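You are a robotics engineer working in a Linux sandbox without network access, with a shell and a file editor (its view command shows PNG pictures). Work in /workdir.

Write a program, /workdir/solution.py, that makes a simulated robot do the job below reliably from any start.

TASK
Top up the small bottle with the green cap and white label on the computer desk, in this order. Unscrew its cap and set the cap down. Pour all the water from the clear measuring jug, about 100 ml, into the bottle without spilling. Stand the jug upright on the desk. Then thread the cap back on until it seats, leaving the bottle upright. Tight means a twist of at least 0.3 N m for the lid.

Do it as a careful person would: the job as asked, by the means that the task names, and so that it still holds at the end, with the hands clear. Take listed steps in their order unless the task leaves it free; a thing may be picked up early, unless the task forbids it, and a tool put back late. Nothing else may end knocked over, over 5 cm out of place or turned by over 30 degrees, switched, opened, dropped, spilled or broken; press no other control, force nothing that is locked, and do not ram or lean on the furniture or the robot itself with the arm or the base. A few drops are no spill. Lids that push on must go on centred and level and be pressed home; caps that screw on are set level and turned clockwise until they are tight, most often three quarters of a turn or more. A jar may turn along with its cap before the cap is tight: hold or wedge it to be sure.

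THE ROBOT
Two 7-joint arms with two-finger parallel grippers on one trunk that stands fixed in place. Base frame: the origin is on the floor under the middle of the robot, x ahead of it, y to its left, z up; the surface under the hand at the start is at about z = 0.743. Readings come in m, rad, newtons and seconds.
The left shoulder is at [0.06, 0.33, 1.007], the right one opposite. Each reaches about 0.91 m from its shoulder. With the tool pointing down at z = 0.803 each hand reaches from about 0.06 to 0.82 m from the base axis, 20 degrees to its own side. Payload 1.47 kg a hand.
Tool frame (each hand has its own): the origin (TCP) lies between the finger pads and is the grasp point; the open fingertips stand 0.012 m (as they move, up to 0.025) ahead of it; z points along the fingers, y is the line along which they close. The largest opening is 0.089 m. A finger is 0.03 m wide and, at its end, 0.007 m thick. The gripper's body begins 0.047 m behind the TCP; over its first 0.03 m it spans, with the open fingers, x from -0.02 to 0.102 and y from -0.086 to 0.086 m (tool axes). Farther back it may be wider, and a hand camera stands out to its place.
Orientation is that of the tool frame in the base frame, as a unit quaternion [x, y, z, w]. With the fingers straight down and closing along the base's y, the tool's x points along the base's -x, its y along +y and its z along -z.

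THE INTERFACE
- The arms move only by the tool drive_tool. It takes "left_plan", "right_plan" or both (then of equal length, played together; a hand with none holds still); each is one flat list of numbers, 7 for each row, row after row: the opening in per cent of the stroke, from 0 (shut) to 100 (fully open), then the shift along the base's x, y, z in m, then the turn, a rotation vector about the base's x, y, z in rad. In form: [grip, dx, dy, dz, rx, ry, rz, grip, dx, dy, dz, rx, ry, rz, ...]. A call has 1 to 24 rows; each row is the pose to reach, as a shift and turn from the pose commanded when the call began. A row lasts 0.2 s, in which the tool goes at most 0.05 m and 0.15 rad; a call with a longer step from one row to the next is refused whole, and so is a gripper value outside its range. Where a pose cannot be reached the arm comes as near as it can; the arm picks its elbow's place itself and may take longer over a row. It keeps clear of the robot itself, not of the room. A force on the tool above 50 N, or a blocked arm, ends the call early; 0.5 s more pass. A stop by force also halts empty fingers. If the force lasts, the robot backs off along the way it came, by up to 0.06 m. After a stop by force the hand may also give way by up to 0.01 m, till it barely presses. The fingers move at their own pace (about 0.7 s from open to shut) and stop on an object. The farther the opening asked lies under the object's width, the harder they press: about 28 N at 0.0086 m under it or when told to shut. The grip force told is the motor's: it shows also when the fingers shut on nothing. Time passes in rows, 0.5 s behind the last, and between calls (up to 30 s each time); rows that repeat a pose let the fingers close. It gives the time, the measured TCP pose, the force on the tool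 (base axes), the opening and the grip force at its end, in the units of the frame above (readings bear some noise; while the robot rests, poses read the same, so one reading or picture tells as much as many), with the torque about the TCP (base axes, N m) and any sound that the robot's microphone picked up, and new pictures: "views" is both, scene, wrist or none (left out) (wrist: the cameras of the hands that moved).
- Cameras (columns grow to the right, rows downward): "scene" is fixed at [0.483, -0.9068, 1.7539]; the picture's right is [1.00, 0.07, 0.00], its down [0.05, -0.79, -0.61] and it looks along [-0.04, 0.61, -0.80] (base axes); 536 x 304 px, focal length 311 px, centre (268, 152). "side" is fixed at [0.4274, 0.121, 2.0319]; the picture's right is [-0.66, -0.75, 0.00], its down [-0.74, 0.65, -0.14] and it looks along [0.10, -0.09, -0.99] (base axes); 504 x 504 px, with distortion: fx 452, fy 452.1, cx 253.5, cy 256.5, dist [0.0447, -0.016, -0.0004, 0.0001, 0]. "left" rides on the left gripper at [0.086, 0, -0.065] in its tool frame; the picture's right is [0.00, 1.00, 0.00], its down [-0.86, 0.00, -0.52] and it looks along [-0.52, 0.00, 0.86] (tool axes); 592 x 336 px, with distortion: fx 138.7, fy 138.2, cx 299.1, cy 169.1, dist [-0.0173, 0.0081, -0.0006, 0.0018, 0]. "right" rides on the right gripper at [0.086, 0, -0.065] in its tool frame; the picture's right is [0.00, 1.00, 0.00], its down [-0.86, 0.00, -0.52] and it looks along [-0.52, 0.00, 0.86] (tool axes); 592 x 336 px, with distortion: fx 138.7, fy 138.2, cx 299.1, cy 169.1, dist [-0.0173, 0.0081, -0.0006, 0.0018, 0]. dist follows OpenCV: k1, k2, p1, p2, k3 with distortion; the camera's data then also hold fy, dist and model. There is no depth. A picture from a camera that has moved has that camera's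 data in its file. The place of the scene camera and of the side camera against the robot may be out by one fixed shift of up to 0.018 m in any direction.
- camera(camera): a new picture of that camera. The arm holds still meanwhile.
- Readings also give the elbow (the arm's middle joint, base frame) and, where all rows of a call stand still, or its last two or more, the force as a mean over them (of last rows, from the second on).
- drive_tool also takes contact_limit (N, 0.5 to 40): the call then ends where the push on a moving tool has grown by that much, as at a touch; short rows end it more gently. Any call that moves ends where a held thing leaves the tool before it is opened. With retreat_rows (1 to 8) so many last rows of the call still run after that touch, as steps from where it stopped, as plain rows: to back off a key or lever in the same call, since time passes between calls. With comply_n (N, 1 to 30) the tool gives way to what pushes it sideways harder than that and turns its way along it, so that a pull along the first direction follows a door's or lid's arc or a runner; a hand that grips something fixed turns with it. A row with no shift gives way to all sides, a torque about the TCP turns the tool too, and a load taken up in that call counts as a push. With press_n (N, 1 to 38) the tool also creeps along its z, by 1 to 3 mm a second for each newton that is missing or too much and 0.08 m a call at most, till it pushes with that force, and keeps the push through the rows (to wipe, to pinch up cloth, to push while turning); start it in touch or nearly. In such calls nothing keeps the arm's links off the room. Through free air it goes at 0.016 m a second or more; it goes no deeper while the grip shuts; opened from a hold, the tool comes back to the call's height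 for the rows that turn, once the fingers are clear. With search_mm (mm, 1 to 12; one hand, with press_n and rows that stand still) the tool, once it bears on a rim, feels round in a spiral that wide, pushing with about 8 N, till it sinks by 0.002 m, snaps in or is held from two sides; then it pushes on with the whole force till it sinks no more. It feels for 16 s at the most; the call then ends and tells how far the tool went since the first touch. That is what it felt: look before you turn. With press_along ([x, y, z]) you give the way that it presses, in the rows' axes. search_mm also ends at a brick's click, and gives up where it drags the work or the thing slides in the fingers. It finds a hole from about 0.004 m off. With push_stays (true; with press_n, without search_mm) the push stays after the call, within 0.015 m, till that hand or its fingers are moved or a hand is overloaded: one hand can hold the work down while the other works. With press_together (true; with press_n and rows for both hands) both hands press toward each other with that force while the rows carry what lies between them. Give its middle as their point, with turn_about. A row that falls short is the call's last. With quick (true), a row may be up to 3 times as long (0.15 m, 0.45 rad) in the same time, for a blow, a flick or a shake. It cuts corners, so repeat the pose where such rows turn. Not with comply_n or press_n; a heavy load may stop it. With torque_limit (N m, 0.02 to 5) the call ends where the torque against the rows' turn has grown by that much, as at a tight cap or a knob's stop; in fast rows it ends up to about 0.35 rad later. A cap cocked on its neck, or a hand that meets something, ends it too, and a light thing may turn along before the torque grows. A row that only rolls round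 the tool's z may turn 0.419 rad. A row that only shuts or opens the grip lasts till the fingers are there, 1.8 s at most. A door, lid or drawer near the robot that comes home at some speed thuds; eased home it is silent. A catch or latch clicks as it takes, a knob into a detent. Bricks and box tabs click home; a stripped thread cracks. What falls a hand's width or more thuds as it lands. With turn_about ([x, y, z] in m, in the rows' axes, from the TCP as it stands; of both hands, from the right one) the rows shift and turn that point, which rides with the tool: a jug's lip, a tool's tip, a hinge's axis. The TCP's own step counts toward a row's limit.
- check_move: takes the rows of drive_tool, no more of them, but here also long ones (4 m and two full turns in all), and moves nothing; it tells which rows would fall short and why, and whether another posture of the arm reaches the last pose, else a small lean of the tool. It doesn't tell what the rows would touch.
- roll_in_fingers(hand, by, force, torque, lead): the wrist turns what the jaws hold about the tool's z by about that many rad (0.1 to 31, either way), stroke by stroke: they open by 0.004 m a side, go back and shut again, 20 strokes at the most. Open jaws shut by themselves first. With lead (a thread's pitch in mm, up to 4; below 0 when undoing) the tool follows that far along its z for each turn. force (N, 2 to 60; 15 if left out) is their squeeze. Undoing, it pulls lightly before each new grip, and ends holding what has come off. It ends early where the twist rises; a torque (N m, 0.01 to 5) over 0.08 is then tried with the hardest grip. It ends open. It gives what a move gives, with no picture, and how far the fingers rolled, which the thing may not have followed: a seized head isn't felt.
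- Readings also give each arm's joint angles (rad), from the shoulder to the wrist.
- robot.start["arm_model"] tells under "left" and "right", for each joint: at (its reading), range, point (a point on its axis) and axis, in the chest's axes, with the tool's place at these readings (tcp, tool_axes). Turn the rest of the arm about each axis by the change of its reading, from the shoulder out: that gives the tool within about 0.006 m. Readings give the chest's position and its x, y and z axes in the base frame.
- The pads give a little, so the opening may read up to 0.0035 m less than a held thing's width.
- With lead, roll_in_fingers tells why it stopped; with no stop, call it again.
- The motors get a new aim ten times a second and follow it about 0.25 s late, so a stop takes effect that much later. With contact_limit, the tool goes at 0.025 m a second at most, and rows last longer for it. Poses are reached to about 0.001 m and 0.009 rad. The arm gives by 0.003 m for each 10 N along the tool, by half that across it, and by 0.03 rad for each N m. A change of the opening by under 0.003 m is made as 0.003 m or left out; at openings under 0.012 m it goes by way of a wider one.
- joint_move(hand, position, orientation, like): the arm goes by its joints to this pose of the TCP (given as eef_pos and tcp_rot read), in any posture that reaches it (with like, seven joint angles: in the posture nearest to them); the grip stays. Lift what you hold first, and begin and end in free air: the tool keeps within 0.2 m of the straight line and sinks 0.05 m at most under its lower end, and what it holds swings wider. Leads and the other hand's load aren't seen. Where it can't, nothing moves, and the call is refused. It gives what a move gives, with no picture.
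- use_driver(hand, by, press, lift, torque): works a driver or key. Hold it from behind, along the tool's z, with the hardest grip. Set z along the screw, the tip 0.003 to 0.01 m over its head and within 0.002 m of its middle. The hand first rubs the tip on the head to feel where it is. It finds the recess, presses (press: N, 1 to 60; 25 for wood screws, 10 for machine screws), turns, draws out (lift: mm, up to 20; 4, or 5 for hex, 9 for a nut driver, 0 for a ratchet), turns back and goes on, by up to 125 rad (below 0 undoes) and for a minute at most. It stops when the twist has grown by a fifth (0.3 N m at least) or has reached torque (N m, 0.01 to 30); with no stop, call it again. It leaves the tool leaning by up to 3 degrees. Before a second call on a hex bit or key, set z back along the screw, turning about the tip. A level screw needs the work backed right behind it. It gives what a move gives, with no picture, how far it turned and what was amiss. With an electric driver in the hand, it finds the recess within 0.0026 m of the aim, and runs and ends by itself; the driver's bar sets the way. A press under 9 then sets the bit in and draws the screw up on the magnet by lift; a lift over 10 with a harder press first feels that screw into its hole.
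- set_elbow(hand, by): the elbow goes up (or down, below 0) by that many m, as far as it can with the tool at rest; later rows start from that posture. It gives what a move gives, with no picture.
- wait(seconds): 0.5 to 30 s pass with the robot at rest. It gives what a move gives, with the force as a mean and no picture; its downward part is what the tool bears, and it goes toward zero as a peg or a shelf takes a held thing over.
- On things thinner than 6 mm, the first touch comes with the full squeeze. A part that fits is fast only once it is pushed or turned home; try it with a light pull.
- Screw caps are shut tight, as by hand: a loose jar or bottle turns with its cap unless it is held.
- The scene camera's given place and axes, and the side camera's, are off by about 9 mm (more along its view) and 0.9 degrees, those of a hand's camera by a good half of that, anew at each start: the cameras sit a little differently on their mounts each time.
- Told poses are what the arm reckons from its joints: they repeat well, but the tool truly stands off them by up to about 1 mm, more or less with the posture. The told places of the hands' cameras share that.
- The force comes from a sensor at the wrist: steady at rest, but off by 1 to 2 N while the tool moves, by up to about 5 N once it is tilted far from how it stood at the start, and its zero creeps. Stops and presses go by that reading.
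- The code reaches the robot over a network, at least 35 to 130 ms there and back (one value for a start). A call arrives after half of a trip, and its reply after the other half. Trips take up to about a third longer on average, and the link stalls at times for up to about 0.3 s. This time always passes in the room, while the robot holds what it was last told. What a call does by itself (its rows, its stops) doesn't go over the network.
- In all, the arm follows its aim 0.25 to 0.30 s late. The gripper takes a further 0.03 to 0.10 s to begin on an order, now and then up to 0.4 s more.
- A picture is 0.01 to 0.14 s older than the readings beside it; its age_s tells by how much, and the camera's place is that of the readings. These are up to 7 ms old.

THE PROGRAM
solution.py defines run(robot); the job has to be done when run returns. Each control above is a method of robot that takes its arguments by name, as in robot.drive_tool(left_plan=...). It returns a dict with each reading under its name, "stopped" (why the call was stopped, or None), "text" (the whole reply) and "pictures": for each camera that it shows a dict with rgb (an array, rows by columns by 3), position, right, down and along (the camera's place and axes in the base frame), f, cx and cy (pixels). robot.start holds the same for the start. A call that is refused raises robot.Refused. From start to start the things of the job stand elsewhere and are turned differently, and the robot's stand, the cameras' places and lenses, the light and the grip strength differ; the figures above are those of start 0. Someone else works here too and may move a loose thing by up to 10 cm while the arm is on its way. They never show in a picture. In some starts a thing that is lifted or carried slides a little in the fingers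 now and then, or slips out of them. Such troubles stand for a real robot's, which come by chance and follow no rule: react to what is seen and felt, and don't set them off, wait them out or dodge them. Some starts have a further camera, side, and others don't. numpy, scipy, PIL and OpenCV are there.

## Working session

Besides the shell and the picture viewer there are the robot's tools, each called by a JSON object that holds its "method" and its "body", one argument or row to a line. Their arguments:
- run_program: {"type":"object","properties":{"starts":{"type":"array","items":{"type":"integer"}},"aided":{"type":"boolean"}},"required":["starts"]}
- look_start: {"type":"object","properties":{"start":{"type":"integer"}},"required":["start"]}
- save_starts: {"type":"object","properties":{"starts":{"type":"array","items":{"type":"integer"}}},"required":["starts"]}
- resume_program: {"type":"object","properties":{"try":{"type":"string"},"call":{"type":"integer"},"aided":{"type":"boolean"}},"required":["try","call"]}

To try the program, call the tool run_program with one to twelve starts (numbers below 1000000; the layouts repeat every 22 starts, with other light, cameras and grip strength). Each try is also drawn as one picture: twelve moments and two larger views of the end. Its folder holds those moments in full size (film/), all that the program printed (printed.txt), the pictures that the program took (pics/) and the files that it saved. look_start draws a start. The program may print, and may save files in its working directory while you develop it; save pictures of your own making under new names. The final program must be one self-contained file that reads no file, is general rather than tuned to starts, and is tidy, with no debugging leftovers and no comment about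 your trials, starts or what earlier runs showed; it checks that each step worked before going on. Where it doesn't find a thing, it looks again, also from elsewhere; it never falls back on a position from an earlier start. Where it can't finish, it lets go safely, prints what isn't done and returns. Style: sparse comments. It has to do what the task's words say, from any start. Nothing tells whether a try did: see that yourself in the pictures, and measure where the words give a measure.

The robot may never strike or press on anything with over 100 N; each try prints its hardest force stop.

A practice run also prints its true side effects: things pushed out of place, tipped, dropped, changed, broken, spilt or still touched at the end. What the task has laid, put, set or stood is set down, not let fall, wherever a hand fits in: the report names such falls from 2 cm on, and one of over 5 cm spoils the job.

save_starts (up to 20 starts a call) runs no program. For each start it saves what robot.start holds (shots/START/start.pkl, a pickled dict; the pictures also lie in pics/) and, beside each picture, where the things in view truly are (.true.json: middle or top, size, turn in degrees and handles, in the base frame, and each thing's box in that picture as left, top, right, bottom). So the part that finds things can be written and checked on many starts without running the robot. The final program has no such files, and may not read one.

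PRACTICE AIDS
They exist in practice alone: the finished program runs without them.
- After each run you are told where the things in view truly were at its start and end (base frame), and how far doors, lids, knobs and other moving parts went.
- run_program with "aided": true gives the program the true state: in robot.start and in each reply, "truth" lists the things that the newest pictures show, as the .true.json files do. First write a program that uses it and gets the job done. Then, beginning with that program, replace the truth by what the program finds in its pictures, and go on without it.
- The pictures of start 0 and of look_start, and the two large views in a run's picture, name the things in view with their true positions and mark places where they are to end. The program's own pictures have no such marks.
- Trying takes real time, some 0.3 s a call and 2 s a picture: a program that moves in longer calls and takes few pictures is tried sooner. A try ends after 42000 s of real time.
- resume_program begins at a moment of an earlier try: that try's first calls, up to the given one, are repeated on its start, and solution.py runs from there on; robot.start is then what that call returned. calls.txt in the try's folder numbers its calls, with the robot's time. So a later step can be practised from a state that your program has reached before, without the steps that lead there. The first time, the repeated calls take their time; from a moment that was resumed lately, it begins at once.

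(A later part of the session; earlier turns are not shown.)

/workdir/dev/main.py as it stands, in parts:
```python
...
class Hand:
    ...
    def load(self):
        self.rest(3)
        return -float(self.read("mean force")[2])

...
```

```bash
cd /workdir; cat src/p3_cap.py src/p4_jug.py; cat dev/w_log.py dev/w_run.py dev/w_psi.py; cat dev/sum.py; cat dev/p.sh
```

```text
# ---------------------------------------------------------------- seeing the cap

class View:
    """A picture with its camera; mount is the shift and turn by which the camera sits off."""

    def __init__(self, picture, mount=np.zeros(6)):
        told = np.column_stack([picture["right"], picture["down"], picture["along"]])
        self.rgb = picture["rgb"]
        self.origin = picture["position"] + told @ mount[:3]
        self.axes = told @ rot(mount[3:])
        self.focal = np.array([picture["f"], picture.get("fy", picture["f"])])
        self.centre = np.array([picture["cx"], picture["cy"]]) - 0.5
        self.dist = np.array(picture.get("dist", np.zeros(5)), float)

    def project(self, points):
        q = (points - self.origin) @ self.axes
        depth = np.maximum(q[..., 2], 0.3 * np.hypot(q[..., 0], q[..., 1]) + 1e-6)
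        x, y = q[..., 0] / depth, q[..., 1] / depth
        k1, k2, p1, p2, k3 = self.dist
        r = x * x + y * y
        gain = 1 + r * (k1 + r * (k2 + r * k3))
        bent = [x * gain + 2 * p1 * x * y + p2 * (r + 2 * x * x), y * gain + p1 * (r + 2 * y * y) + 2 * p2 * x * y]
        return np.stack(bent, -1) * self.focal + self.centre

    def on_plane(self, pixel, z):
        flat = cv2.undistortPoints(((pixel - self.centre) / self.focal).reshape(1, 1, 2), np.eye(3), self.dist)
        ray = self.axes @ np.append(flat, 1)
        return self.origin + ray * (z - self.origin[2]) / min(ray[2], -1e-3)


RING, WAYS = circle(96), circle(32)[:, :2]


def blur(image, sigma):
    return cv2.GaussianBlur(image.astype(np.float32), (0, 0), sigma)


def extent(pixels):
    """How far an outline reaches in each direction."""
    return (pixels @ WAYS.T).max(0)


def green_outlines(rgb):
    red, green, blue = blur(rgb, 0.7).transpose(2, 0, 1)
    excess = green - red
    labels, _ = ndimage.label((excess > 0.35 * green) & (excess > 14) & (blue < 0.9 * green) & (blue > 0.8 * red))
    outlines = []
    for number, box in enumerate(ndimage.find_objects(labels), 1):
        box = tuple(slice(max(s.start - 4, 0), s.stop + 4) for s in box)
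        mask, local = labels[box] == number, excess[box]
        if mask.sum() < 12:
            continue
        inner = ndimage.binary_erosion(mask, iterations=2)
        inner = inner if inner.any() else mask
        outer = ~ndimage.binary_dilation(mask, iterations=2)
        full = blur(local * inner, 2.5) / np.maximum(blur(inner, 2.5), 1e-6)
        none = blur(local * outer, 2.0) / np.maximum(blur(outer, 2.0), 1e-6)
        share = np.where(inner, 1, np.where(outer, 0, (local - none) / np.maximum(full - none, 10)))
        fine = cv2.resize(share.astype(np.float32), None, fx=6, fy=6) > 0.5
        contours = cv2.findContours(fine.astype(np.uint8), cv2.RETR_EXTERNAL, cv2.CHAIN_APPROX_NONE)[0]
        contour = max(contours, key=len)
        if fine.sum() > 0.7 * cv2.contourArea(cv2.convexHull(contour)):
            outlines.append((contour[:, 0] + 0.5) / 6 - 0.5 + [box[1].start, box[0].start])
    return outlines


# Off the bottle, the cap's lower edge lies in its own shade.
SEALED_CAP = np.vstack([RING * (CAP_R - 0.001), RING * CAP_R - 0.001 * UP, RING * CAP_R - CAP_H * UP,
                        RING * 0.0215 - 0.025 * UP])
LOOSE_CAP = np.vstack([RING * (CAP_R + 0.0003), RING * CAP_R - 0.0165 * UP])


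def caps_in(view, z, shape):
    """Green things shaped like the cap with its top at height z, as (top, extent), best first."""
    found = []
    for outline in green_outlines(view.rgb):
        seen = extent(outline)
        guess = view.on_plane((outline.min(0) + outline.max(0)) / 2, z - CAP_H / 2)
        if not (0.2 < guess[0] < 0.9 and abs(guess[1]) < 0.6):
            continue
        fit = least_squares(lambda xy: extent(view.project(at_height(xy, z) + shape)) - seen, guess[:2],
                            x_scale=0.001, loss="soft_l1", f_scale=0.5)
        misfit = np.abs(fit.fun).mean() / (0.8 + 0.03 * np.ptp(outline, axis=0).mean())
        if misfit < 1:
            found.append((misfit, at_height(fit.x, z), seen))
    return [item[1:] for item in sorted(found, key=lambda item: item[0])]


def fit_held_cap(view, top, toward):
    """How far the cap between the fingers is off its expected top, and the misfit in pixels."""
    def outline(x):
        return extent(view.project(top + x[0] * toward + x[1] * UP + LOOSE_CAP))

    seen = min((extent(pixels) for pixels in green_outlines(view.rgb)), default=np.zeros(len(WAYS)),
               key=lambda reaches: np.abs(reaches - outline([0, 0])).mean())
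    fit = least_squares(lambda x: np.r_[outline(x) - seen, x / [0.006, 0.003]], np.zeros(2),
                        x_scale=0.001, loss="soft_l1", f_scale=0.5)
    return fit.x[0] * toward + fit.x[1] * UP, np.abs(fit.fun[:-2]).mean()


def fit_mount(pictures, extents, top):
    """Mount of a hand camera and place of the cap from several pictures, with the misfit in pixels."""
    def errors(x):
        shape = at_height(x[6:8], CAP_TOP) + SEALED_CAP
        misses = [(extent(View(p, x[:6]).project(shape)) + x[8] - e) / 0.5 for p, e in zip(pictures, extents)]
        return np.concatenate(misses + [x[:3] / 0.006, x[3:6] / 0.008, x[8:] / 0.3])

    fit = least_squares(errors, np.r_[np.zeros(6), top[:2], 0], x_scale=[0.001] * 8 + [0.1], loss="soft_l1")
    worst = np.abs(fit.fun[:-7]).reshape(len(pictures), -1).mean(1).max() * 0.5
    return fit.x[:6], at_height(fit.x[6:8], CAP_TOP), worst


# ---------------------------------------------------------------- seeing the desk and the jug

def sample(image, pixels):
    flat = pixels.reshape(-1, pixels.shape[-2], 2).astype(np.float32)
    parts = [cv2.remap(image, flat[k:k + 30000], None, cv2.INTER_LINEAR) for k in range(0, len(flat), 30000)]
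    return np.concatenate(parts).reshape(pixels.shape[:-1] + image.shape[2:])


class Plan:
    """The desk from above: where it shows bare wood, and where the grey of the jug's water."""

    CELL = 0.004
    POINTS = np.stack(np.meshgrid(np.arange(0.2, 0.95, CELL), np.arange(-0.4, 0.55, CELL), DESK, indexing="ij"), -1)[:, :, 0]

    def __init__(self, views):
        wood, grey, weights = [], [], []
        for view in views:
            red, green, blue = sample(blur(view.rgb, 0.7), view.project(self.POINTS + 0.005 * UP)).transpose(2, 0, 1)
            light = red + green + blue
            warmth = (red - blue) / (light + 20)
            offset = self.POINTS - view.origin
            weight = (light > 0) * (offset[..., 2] / np.linalg.norm(offset, axis=-1)) ** 4
            brown = (weight > 0.25) & (warmth > 0.6 * np.percentile(warmth[weight > 0.25], 90))
            warmth, light = warmth / np.median(warmth[brown]), light / np.median(light[brown])
            wood.append(weight * (warmth > 0.62) * (light > 0.35) * (light < 1.6))
            grey.append(weight * np.clip((0.85 - warmth) / 0.4, 0, 1) * (light > 0.7) * (light < 1.45))
            weights.append(weight)
        total = np.sum(weights, 0) + 0.02
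        self.wood, self.grey = np.sum(wood, 0) / total, np.sum(grey, 0) / total

    def around(self, values, inner, outer):
        steps = np.arange(-int(outer / self.CELL), int(outer / self.CELL) + 1) * self.CELL
        radius = np.hypot(*np.meshgrid(steps, steps))
        kernel = ((radius >= inner) & (radius <= outer)).astype(float)
        return cv2.filter2D(values.astype(float), -1, kernel / kernel.sum(), borderType=cv2.BORDER_CONSTANT)

    def jug_guesses(self):
        score = self.around(self.grey, 0, 0.046) - self.around(self.grey, 0.056, 0.075)
        score *= np.minimum(self.around(self.wood, 0.056, 0.075), 0.5)
        for _ in range(3):
            best = self.POINTS[np.unravel_index(score.argmax(), score.shape)]
            yield best
            score[np.linalg.norm(self.POINTS - best, axis=-1) < 0.07] = 0


# The jug's frame: origin under its axis, x toward the handle.
JUG_R, JUG_FOOT_R, JUG_H = 0.060, 0.049, 0.145
JUG_HOLD, LIP = np.array([0.0767, 0, 0.125]), np.array([-0.0713, 0, 0.143])


def rim(first, last, count, radius=JUG_R - 0.0013):
    return np.array([JUG_H * UP + (radius + 0.0116 * np.exp(-((abs(a) - 180) / 17) ** 2)) * heading(a * DEG)
                     for a in np.linspace(first, last, count)])


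def wall(first, last, count):
    return np.array([z * UP + np.interp(z, [0, JUG_H], [JUG_FOOT_R, JUG_R]) * heading(a * DEG)
                     for a, z in np.linspace(first, last, count)])


def strokes_along(*curves):
    return np.vstack([np.stack([curve[:-1], curve[1:]], 1) for curve in curves])


# Seen from above, the rim and the handle's edges catch the light.
JUG_LINES = strokes_along(rim(0, 360, 121),
                          *(np.linspace([0.061, y, 0.1335], [0.086, y, 0.1335], 18) for y in (-0.0085, 0.0085)),
                          *(np.linspace([0.0945, y, 0.12], [0.0912, y, 0.042], 8) for y in (-0.0095, 0.0095)))

# Seen from the hand that holds it: the near rim, the body's outline, the red scale and the blanks beside that.
GLINT = np.array([0, -0.001, 0.0015])
HELD_RIM = GLINT + strokes_along(rim(-35, -165, 41))
HELD_BODY = GLINT + strokes_along(wall((8, 0.125), (8, 0), 13), wall((8, 0), (-105, 0), 9),
                                  wall((-105, 0), (-105, 0.14), 19), rim(-115, -255, 29, JUG_R))
SCALE = (-70.5, 0.121), (-79.5, 0.0935), (-79.5, 0.064), (-79.5, 0.033)
MARKS = np.vstack([wall((a, z), (-91, z), int(a + 93) // 2) for a, z in SCALE])
BLANKS = np.vstack([wall((a + 2, z), (a + 12, z), 6) for a, z in SCALE]
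                   + [wall((-70, z), (-84, z), 6) for z in (0.114, 0.127)])


def redness(rgb):
    """Small red marks, whatever lies behind them."""
    red = np.log(blur(rgb, 0.7) + 12) @ [1, -2, 1]
    return np.tanh(5 * cv2.morphologyEx(red, cv2.MORPH_TOPHAT, np.ones((11, 5), np.uint8)))


class Edges:
    """Tells how well strokes in space lie on a picture's thin light lines, or on its steps in brightness."""

    def __init__(self, view, sigma):
        self.view = view
        image = blur(np.sqrt(view.rgb @ [0.1, 0.3, 0.6]), sigma)
        slopes, bends = (np.stack([cv2.Sobel(image, -1, order - k, k) for k in range(order + 1)], -1) for order in (1, 2))
        self.slopes = slopes / (np.linalg.norm(slopes, axis=-1, keepdims=True) + 1 / sigma)
        self.bends = bends / max(3 * np.median(np.abs(bends[..., ::2])), 0.1 / sigma ** 2)

    def under(self, image, strokes):
        a, b = self.view.project(strokes[..., 0, :]), self.view.project(strokes[..., 1, :])
        way = (b - a) / np.sqrt(((b - a) ** 2).sum(-1, keepdims=True) + 0.05)
        return *np.moveaxis(sample(image, (a + b) / 2), -1, 0), *np.moveaxis(way, -1, 0)

    def lines(self, strokes):
        xx, xy, yy, dx, dy = self.under(self.bends, strokes)
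        return np.tanh(2 * xy * dx * dy - xx * dy * dy - yy * dx * dx).mean(-1)

    def steps(self, strokes):
        x, y, dx, dy = self.under(self.slopes, strokes)
        across = y * dx - x * dy
        return np.maximum(np.maximum(across, -0.5 * across) - np.abs(x * dx + y * dy), 0).mean(-1)


def grid(*ranges):
    return np.stack(np.meshgrid(*ranges, indexing="ij"), -1).reshape(-1, len(ranges))


def fit_jug(views, base, yaw=None, within=0.02):
    """Place and handle heading of the standing jug near a guess, and a score from 0 to 1."""
    def best(edges, poses, lines):
        turns = Rotation.from_rotvec(poses[:, 2:] * UP).as_matrix()
        strokes = lines @ turns.transpose(0, 2, 1)[:, None] + (poses * [1, 1, 0] + DESK * UP)[:, None, None]
        scores = np.mean([e.lines(strokes) for e in edges], 0)
        return poses[scores.argmax()], scores.max()

    coarse, fine = ([Edges(view, sigma) for view in views] for sigma in (1.5, 1.0))
    wide, near = np.arange(-within, within + 1e-6, 0.0015), np.arange(-3, 4)
    pose, _ = best(coarse, grid(wide + base[0], wide + base[1], [0]), JUG_LINES[:120:2])
    yaws = np.arange(0, 360, 2) * DEG if yaw is None else [yaw - 2 * DEG, yaw, yaw + 2 * DEG]
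    pose, _ = best(coarse, pose + grid(near[2:5] * 0.001, near[2:5] * 0.001, yaws), JUG_LINES)
    for step in (0.0005, 0.00015):
        pose, score = best(fine, pose + grid(near * step, near * step, near * step * 25), JUG_LINES)
    return at_height(pose, DESK), pose[2], score


def fit_held_jug(view, base, axes):
    """Base and axes of the jug between the fingers, near these, and whether its scale was seen there."""
    def placed(slides, points):
        turns = Rotation.from_rotvec(slides[:, 3:]).as_matrix().transpose(0, 2, 1)
        slid = (points.reshape(-1, 3) - JUG_HOLD) @ turns + JUG_HOLD + slides[:, None, :3]
        return (slid @ axes.T + base).reshape(-1, *points.shape)

    spread, draw = np.array([0.0007, 0.0025, 0.005, 0.015, 0.06, 0.02]), np.random.default_rng(0).standard_normal
    slides, red = draw((3000, 6)) * spread, redness(view.rgb)
    for sigma, scatter in ((3, 0.35), (2.5, 0.25), (2, 0.17), (1.7, 0.11), (1.5, 0.07), (1.4, 0.04), (1.4, 0)):
        edges, soft = Edges(view, sigma), blur(red, sigma - 0.9)
        on, off = (sample(soft, view.project(placed(slides, part))).mean(1) for part in (MARKS, BLANKS))
        scores = (on - off + 0.4 * edges.lines(placed(slides, HELD_RIM)) + 0.8 * edges.steps(placed(slides, HELD_BODY))
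                  - 0.003 * ((slides / spread) ** 2).sum(1))
        best = slides[np.argsort(-scores)[:30]]
        slides = np.vstack([best, np.repeat(best, 40, 0) + draw((1200, 6)) * spread * scatter])
    note("marks", float((on - off)[scores.argmax()]))
    return placed(best, np.zeros(3))[0], axes @ rot(best[0, 3:]), (on - off)[scores.argmax()] > 0.18


import pickle, traceback
np.set_printoptions(precision=3, suppress=True, linewidth=220)
LOG = []; STATE = {}
def note(*a):
    if a[0] == 'STEP': STATE['tag'] = a[1]
    print('[%s %s]' % (STATE.get('n'), STATE.get('t')), *[round(float(v), 4 if abs(v) < .1 else 2 if abs(v) < 10 else 1) if isinstance(v, (float, np.floating)) else v for v in a]); LOG.append(dict(note=a, n=STATE.get('n')))
class Spy:
    def __init__(s, robot):
        s._r = robot; s.start = robot.start; s.Refused = robot.Refused; STATE['n'] = 0; STATE['truth'] = {t['name']: t for t in robot.start.get('truth', [])}
        LOG.append(dict(call='start', n=0, reply=robot.start, args={}))
    def __getattr__(s, name):
        f = getattr(s._r, name)
        def call(**kw):
            r = f(**kw); STATE['n'] += 1; STATE['t'] = r.get('time_s', STATE.get('t'))
            STATE['truth'].update({t['name']: t for t in r.get('truth') or []})
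            LOG.append(dict(call=name, n=STATE['n'], args=kw, reply=r, tag=STATE.get('tag')))
            odd = [l for l in r['text'].split('\n') if l and not l.startswith(('left_', 'right_', 'chest', 'time', 'left joints allow', 'right joints allow', 'truth', 'Picture', 'picture'))]
            odd = [l for l in odd if not any(k in l for k in ('changed by as much', 'torque grew', 'sank and bears', 'since the first touch'))]
            if odd and name != 'camera': note('   !!', name, [l[:170] for l in odd])
            return r
        return call
def spied(body):
    def run(robot):
        try: body(Spy(robot))
        except Exception: print(traceback.format_exc()[-700:])
        finally:
            pickle.dump(LOG, open('log.pkl', 'wb')); print(' ' * 3000)
    return run
def true_jug():
    t = STATE['truth']['measuring jug']; y = t['yaw'] * DEG
    return at_height(np.array(t['centre']) - heading(y) * .0147, DESK), y
run = spied(run)

def body(robot):
    job = Job(robot); left, right = job.left, job.right
    job.bottle = top = at_height(np.array(STATE['truth']['lid']['centre']), CAP_TOP); job.jug, job.jug_yaw = true_jug(); job.jug_yaw = POUR_YAW
    right.reposture(top + HOLD + [0, -0.17, 0.15], HOLD_AXES, HOLD_POSTURE)
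    right.go(top + HOLD + [0, -0.1, 0.02]); right.go(top + HOLD + [0, -0.002, 0.003], step=.01)
    over = top + [0.02, 0.03, 0.16]
    left.reposture(over, leaning(over, 200 * DEG), ELBOW_IN)
    left.go(over, POUR_YAW - 90 * DEG)
    p, a = job.jug_way(ABOVE); left.go(p, axes=a)
    for drop in (-0.05, -0.05):
        if drop: right.reply = robot.set_elbow(hand='right', by=drop)
        print('right elbow', right.read('elbow'))
        for psi in (14, 24):
            left.swing_elbow(psi * DEG); out = []
            left.swing_elbow(psi * DEG)
            for s in np.arange(2.25, 5.01, .25):
                left.follow([job.jug_way(x) for x in np.linspace(s - .25, s, 4)[1:]], unbroken=True) or out.append('X'); out.append(round(left.linkage().swing / DEG))
                if 'X' in out: break
            print('PSI', psi, out)
            left.follow(paced(job.jug_way, .025, .12, job.stage_now(), 2), unbroken=True)
run = spied(body)
from data import *
import sys
np.set_printoptions(precision=0)
for d in [d for p in sys.argv[1:] for d in sorted(glob.glob('/workdir/runs/'+p+'*'))]:
    N=[l['note'] for l in pickle.load(open(d+'/log.pkl','rb')) if 'note' in l];g=lambda k:[n[1:] for n in N if n[0].strip()==k]
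    print(d.split('start')[1],'mk%.2f'%min([m[0] for m in g('marks')]+[9]),'lip',[round(np.linalg.norm(h[0])) for h in g('held jug')],'psi',[round(p[0]) for p in g('poured')],'w',[round(w[0]-w[1],1) for w in g('weights')],
      'touch',[round(t[0][2]) for t in g('touch')],'hc',[(round(np.linalg.norm(h[0])),round(float(h[1]),1)) for h in g('held cap')],'srch',[round(np.linalg.norm(s[0][:2])) for s in g('searched')],'turn',round(sum(s[0] for s in g('screw'))),'tw',len(g('twist')),g('twist') and g('twist')[-1][0],
      'cross' if g('cross') else '',g('SLIP') or '',[str(x)[:150] for x in g('!!')][:3] or '',[l for l in open(d+'/printed.txt') if l.startswith(('Stopped','A hand'))] or '')
for d in $(ls -d /workdir/runs/* | tail -${1:-1}); do echo == $(basename $d); sed 's/  */ /g' $d/printed.txt | cut -c1-${2:-330} | grep -v '^ *$' | grep -v -E "${3:-^XXX}"; done
```

```bash
cd /workdir; ls runs | tail -30
```

```text
019_start6
019_start8
019_start9
020_start44
020_start45
020_start46
020_start56
020_start57
020_start58
020_start59
020_start60
020_start62
020_start63
020_start64
020_start65
021_start12
021_start21
022_start69
022_start70
022_start71
022_start72
022_start73
022_start74
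022_start75
022_start77
022_start78
022_start84
022_start85
022_start87
023_start12
```

```bash
cd /workdir; ls runs/022_start78 runs/019_start3; python3 - <<'E'
import pickle
L=pickle.load(open('/workdir/runs/019_start3/log.pkl','rb'))
T=[l for l in L if 'reply' in l and l['reply'].get('truth')]
for t in T[-1]['reply']['truth']: print(t)
print([k for k in T[-1]['reply']])
E
cat runs/022_start78/printed.txt | sed 's/  */ /g' | cut -c1-200 | grep -v '^ *$' | head -90
```

```text
runs/019_start3:
calls.txt
film
film.png
log.pkl
pics
printed.txt
solution.py

runs/022_start78:
calls.txt
film
film.png
log.pkl
pics
printed.txt
solution.py
{'name': 'vitamin bottle', 'centre': [0.45, -0.072, 0.804], 'size': [0.062, 0.062, 0.123], 'yaw': 25.0, 'tilt': 0, 'foot_top_z': [0.743, 0.866]}
{'name': 'measuring jug', 'centre': [0.476, 0.08, 0.815], 'size': [0.173, 0.12, 0.145], 'yaw': 147.0, 'tilt': 0, 'foot_top_z': [0.743, 0.888], 'handles': [[0.409, 0.124, 0.823]]}
{'name': 'desk top', 'top': [0.67, -0.14, 0.743], 'size': [0.58, 0.98], 'yaw': 0.0}
{'name': 'lid', 'centre': [0.45, -0.072, 0.859], 'size': [0.046, 0.046, 0.02], 'yaw': 122.0, 'tilt': 0, 'foot_top_z': [0.849, 0.869]}
{'name': 'laptop lid', 'centre': [0.485, -0.345, 0.761], 'handles': [[0.374, -0.343, 0.761]], 'moves': 'turns', 'axis': [0.02, 1.0, 0.0], 'pivot': [0.597, -0.347, 0.761], 'now': -0.0, 'shut_open': [0.0, 112.0]}
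{'name': 'laptop', 'centre': [0.488, -0.345, 0.749], 'size': [0.33, 0.225, 0.013], 'yaw': -91.0, 'tilt': 0, 'foot_top_z': [0.743, 0.756]}
{'name': 'computer number pad 0 key', 'centre': [0.662, -0.212, 0.76], 'handles': [[0.662, -0.212, 0.763]], 'moves': 'slides', 'axis': [0.0, 0.0, -1.0], 'now': -0.0, 'shut_open': [0.0, 0.003]}
{'name': 'display cable plug', 'centre': [0.614, -0.367, 0.75], 'size': [0.016, 0.026, 0.008], 'yaw': -91.0, 'tilt': 0, 'foot_top_z': [0.746, 0.754]}
{'name': 'computer number pad 1 key', 'centre': [0.683, -0.212, 0.76], 'handles': [[0.683, -0.212, 0.763]], 'moves': 'slides', 'axis': [0.0, 0.0, -1.0], 'now': -0.0, 'shut_open': [0.0, 0.003]}
{'name': 'computer number pad 2 key', 'centre': [0.683, -0.233, 0.76], 'handles': [[0.683, -0.233, 0.763]], 'moves': 'slides', 'axis': [0.0, 0.0, -1.0], 'now': -0.0, 'shut_open': [0.0, 0.003]}
{'name': 'computer number pad 3 key', 'centre': [0.684, -0.254, 0.76], 'handles': [[0.684, -0.254, 0.763]], 'moves': 'slides', 'axis': [0.0, 0.0, -1.0], 'now': -0.0, 'shut_open': [0.0, 0.003]}
{'name': 'computer enter key', 'centre': [0.682, -0.145, 0.76], 'handles': [[0.682, -0.145, 0.763]], 'moves': 'slides', 'axis': [0.0, 0.0, -1.0], 'now': -0.0, 'shut_open': [0.0, 0.003]}
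{'name': 'computer number pad 4 key', 'centre': [0.704, -0.212, 0.76], 'handles': [[0.704, -0.212, 0.763]], 'moves': 'slides', 'axis': [0.0, 0.0, -1.0], 'now': -0.0, 'shut_open': [0.0, 0.003]}
{'name': 'computer number pad 5 key', 'centre': [0.704, -0.233, 0.76], 'handles': [[0.704, -0.233, 0.763]], 'moves': 'slides', 'axis': [0.0, 0.0, -1.0], 'now': -0.0, 'shut_open': [0.0, 0.003]}
{'name': 'computer m key', 'centre': [0.66, -0.073, 0.76], 'handles': [[0.66, -0.073, 0.763]], 'moves': 'slides', 'axis': [0.0, 0.0, -1.0], 'now': -0.0, 'shut_open': [0.0, 0.003]}
{'name': 'computer number pad 6 key', 'centre': [0.705, -0.254, 0.76], 'handles': [[0.705, -0.254, 0.763]], 'moves': 'slides', 'axis': [0.0, 0.0, -1.0], 'now': -0.0, 'shut_open': [0.0, 0.003]}
['stopped', 'text', 'time_s', 'left_eef_pos', 'left_tcp_rot', 'left_contact_force', 'left_moment', 'left_width', 'left_grasp_force', 'left_joint angles', 'left_elbow', 'right_eef_pos', 'right_tcp_rot', 'right_contact_force', 'right_moment', 'right_width', 'right_grasp_force', 'right_joint angles', 'right_elbow', "right joints allow a turn about the tool's z of", 'chest position', 'chest axes', 'truth', 'pictures']
[0 None] STEP find the bottle
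[10 14.4] swing 67.8 39.8 40.6
[12 17.2] mount [ 4.581 -1.962 -6.151 -12.099 -3.281 -0.701] [ 0.482 -0.125 0.869] 0.3 4
[12 17.2] STEP hold the bottle
[20 26.1] STEP find the jug
[24 31.3] jug [0.556 0.058 0.743] 123.6 0.81
[24 31.3] spot [ 0.604 -0.06 0.743] 335.0 0.0135
[24 31.3] STEP unscrew the cap
[43 71.7] STEP set the cap down
[48 87.2] touch [ 0. 0. -0.1]
[50 90.7] STEP pour the water
[52 92.9] jug near [0.556 0.058 0.743] 483.6 0.86 0.81
[54 94.3] jug near [0.555 0.058 0.743] 483.6 0.71 0.58
[57 98.0] marks 0.54
[57 98.0] held jug [-0.025 0.077 0.069] [-0.387 0.376 -0.175] True 0.0664
[63 108.7] carry 25.8 [-0.378 -0.265 -0.619] [-0.3 0.4 -2.1]
[64 108.7] marks 0.68
[64 108.7] held jug [-0.849 0.769 -7.675] [ 0.186 -2.36 -0.722] True 0.0491
[66 110.3] marks 0.67
[66 110.3] held jug [-0.237 0.761 -0.545] [-0.013 -0.261 -0.141] True 0.0491
[67 113.8] carry 44.4 [-0.56 -0.246 0.071] [-0.3 -0.1 -2.4]
[68 115.2] swing 44.4 11.0 18.8
[69 115.2] marks 0.77
[69 115.2] held jug [ 0.048 0.666 -0.773] [-0.292 0.211 0.152] True 0.0491
[70 117.8] carry 20.9 [ 0.062 0.146 -0.613] [ 0.2 0.1 -1.7]
[71 117.8] marks 0.78
[71 117.8] held jug [-0.042 0.827 -0.23 ] [-0.523 0.497 -0.22 ] True 0.0491
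[73 129.9] poured -1.55
[73 129.9] STEP stand the emptied jug on the desk
[74 131.7] carry -4.89 [-0.295 -0.047 -0.66 ] [-0.5 0.5 -1.6]
[74 131.7] cross -4.89
[76 134.1] swing 11.3 24.0 20.5
[77 135.7] carry 16.1 [-0.412 -0.147 -0.217] [-0.5 0.1 -1.3]
[78 137.1] swing 16.1 46.0 43.9
[79 139.0] carry 30.0 [-0.46 -0.646 0.671] [-0.4 -0.3 -1.8]
[80 140.3] swing 30.0 50.9 51.1
[81 142.7] carry 29.3 [-0.124 -0.377 0.804] [-0.4 -0.2 -1. ]
[82 146.6] carry 35.4 [-0.206 0.392 0.947] [ 0.1 0.2 -2.2]
[83 146.6] marks 0.4
[83 146.6] held jug [ -1.498 2.604 -12.284] [-0.376 -1.951 -2.461] True 0.0484
[85 148.5] marks 0.44
[85 148.5] held jug [-0.028 2.007 0.66 ] [ 0.033 0.64 -1.461] True 0.0484
[86 150.3] weights 2.38 1.38
[88 154.7] touch [ 0. 0. -0.852]
[93 159.2] stood [-0.7 0. 0. ] 0.86
[93 159.2] STEP screw the cap on
[96 162.8] cap [ 0.603 -0.06 0.763] 0.0013
[98 168.9] cap [ 0.605 -0.061 0.763] 0.0027
[104 180.2] held cap [ 0.571 -0.571 -0.999] 0.85
[106 186.1] seat [ 0. 0. -0.499]
[107 189.9] screw 90.0 [ 0.15 -0.03 0.04] [0.6 0. 4.2] [0.19 0.541 7.6 ]
[111 199.6] screw 90.0 [0.09 0.04 0.03] [-1.1 0.2 3.9] [-0.51 -0.559 4.8 ]
[115 209.4] screw 81.1 [ 0.08 0.03 -0.26] [-0.7 0.3 1. ] [-0.31 -0.459 6.1 ]
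[116 210.6] twist 0.09
[117 211.7] twist 0.46
[118 212.9] twist 0.49
[119 214.1] twist 0.53
[120 215.3] twist 0.56
[121 216.4] twist 0.55
[122 217.6] twist 0.56
[123 218.8] twist 0.55
[124 220.0] twist 0.8
```

```bash
cd /workdir/dev; cat > t40.py <<'E'
import pickle,glob,numpy as np
for d in sorted(glob.glob('/workdir/runs/022*')):
    L=pickle.load(open(d+'/log.pkl','rb'))
    out=[]
    for l in L:
        if 'reply' in l and l.get('tag') in('pour the water','stand the emptied jug on the desk') and 'left_mean force' in l['reply']:
            r=l['reply']; out.append('%d:%.0fs w%.0f %.2f'%(len(l['args'].get('left_plan',[]))//7,r['time_s'],r['left_width']*1000,-r['left_mean force'][2]))
    print(d[-2:],' | '.join(out))
E
python3 t40.py
```

```text
69 3:100s w66 -0.20 | 2:101s w52 -0.27 | 2:102s w50 -0.49 | 3:105s w50 2.48 | 22:130s w50 0.70 | 3:146s w50 1.45 | 2:152s w55 0.60 | 2:153s w67 0.25
70 3:99s w66 -0.31 | 2:100s w51 -0.33 | 2:101s w50 -1.91 | 3:104s w50 2.42 | 22:130s w49 0.29 | 3:145s w49 1.41 | 2:150s w55 0.07 | 2:151s w66 -0.24
71 3:102s w66 0.07 | 2:103s w51 0.05 | 2:104s w50 -0.20 | 3:107s w50 2.86 | 22:130s w50 1.13 | 3:146s w50 1.54 | 2:153s w55 0.35 | 2:154s w67 0.07
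72 3:102s w67 -0.14 | 2:103s w52 -0.12 | 2:105s w50 -0.32 | 3:107s w50 2.42 | 22:130s w50 0.40 | 3:147s w50 1.19 | 2:152s w55 -0.03 | 2:153s w67 -0.39
73 3:97s w66 -0.18 | 2:98s w51 -0.18 | 2:100s w50 -0.19 | 3:102s w50 2.69 | 22:129s w50 7.84 | 3:148s w50 1.33 | 2:153s w55 0.24 | 2:154s w67 -0.00
74 3:104s w66 0.19 | 2:105s w51 0.18 | 2:107s w50 0.02 | 3:109s w50 2.88 | 22:133s w50 2.71 | 3:150s w50 1.89 | 2:155s w55 0.61 | 2:157s w67 0.30
75 3:108s w67 -0.16 | 2:110s w52 -0.14 | 2:111s w50 -0.28 | 3:114s w50 2.55 | 22:142s w49 1.59 | 3:159s w49 1.42 | 2:165s w56 0.07 | 2:167s w66 -0.29
77 3:103s w66 -0.15 | 2:104s w52 -0.17 | 2:105s w50 -0.20 | 3:108s w50 2.46 | 22:135s w50 -2.21 | 3:155s w50 1.18 | 2:160s w55 -0.20 | 2:162s w67 -0.46
78 3:100s w66 -0.37 | 2:101s w52 -0.36 | 2:102s w50 -0.63 | 3:105s w50 2.01 | 22:130s w49 1.33 | 3:150s w48 1.01 | 2:156s w55 -0.19 | 2:157s w67 -0.45
84 3:108s w66 0.21 | 2:110s w52 0.17 | 2:111s w50 -0.02 | 3:113s w50 2.85 | 22:140s w50 1.75 | 3:160s w50 1.83 | 2:165s w55 0.25 | 2:166s w67 -0.07
85 3:104s w66 0.05 | 2:105s w52 0.06 | 2:106s w50 -0.07 | 3:109s w50 2.72 | 22:131s w50 1.84 | 3:146s w50 2.24 | 2:152s w55 0.67 | 2:153s w67 0.30
87 3:105s w67 -0.16 | 2:106s w52 -0.14 | 2:108s w50 -1.86 | 3:110s w50 2.65 | 22:134s w50 1.77 | 3:151s w50 1.61 | 2:156s w55 0.37 | 2:158s w67 0.06
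```

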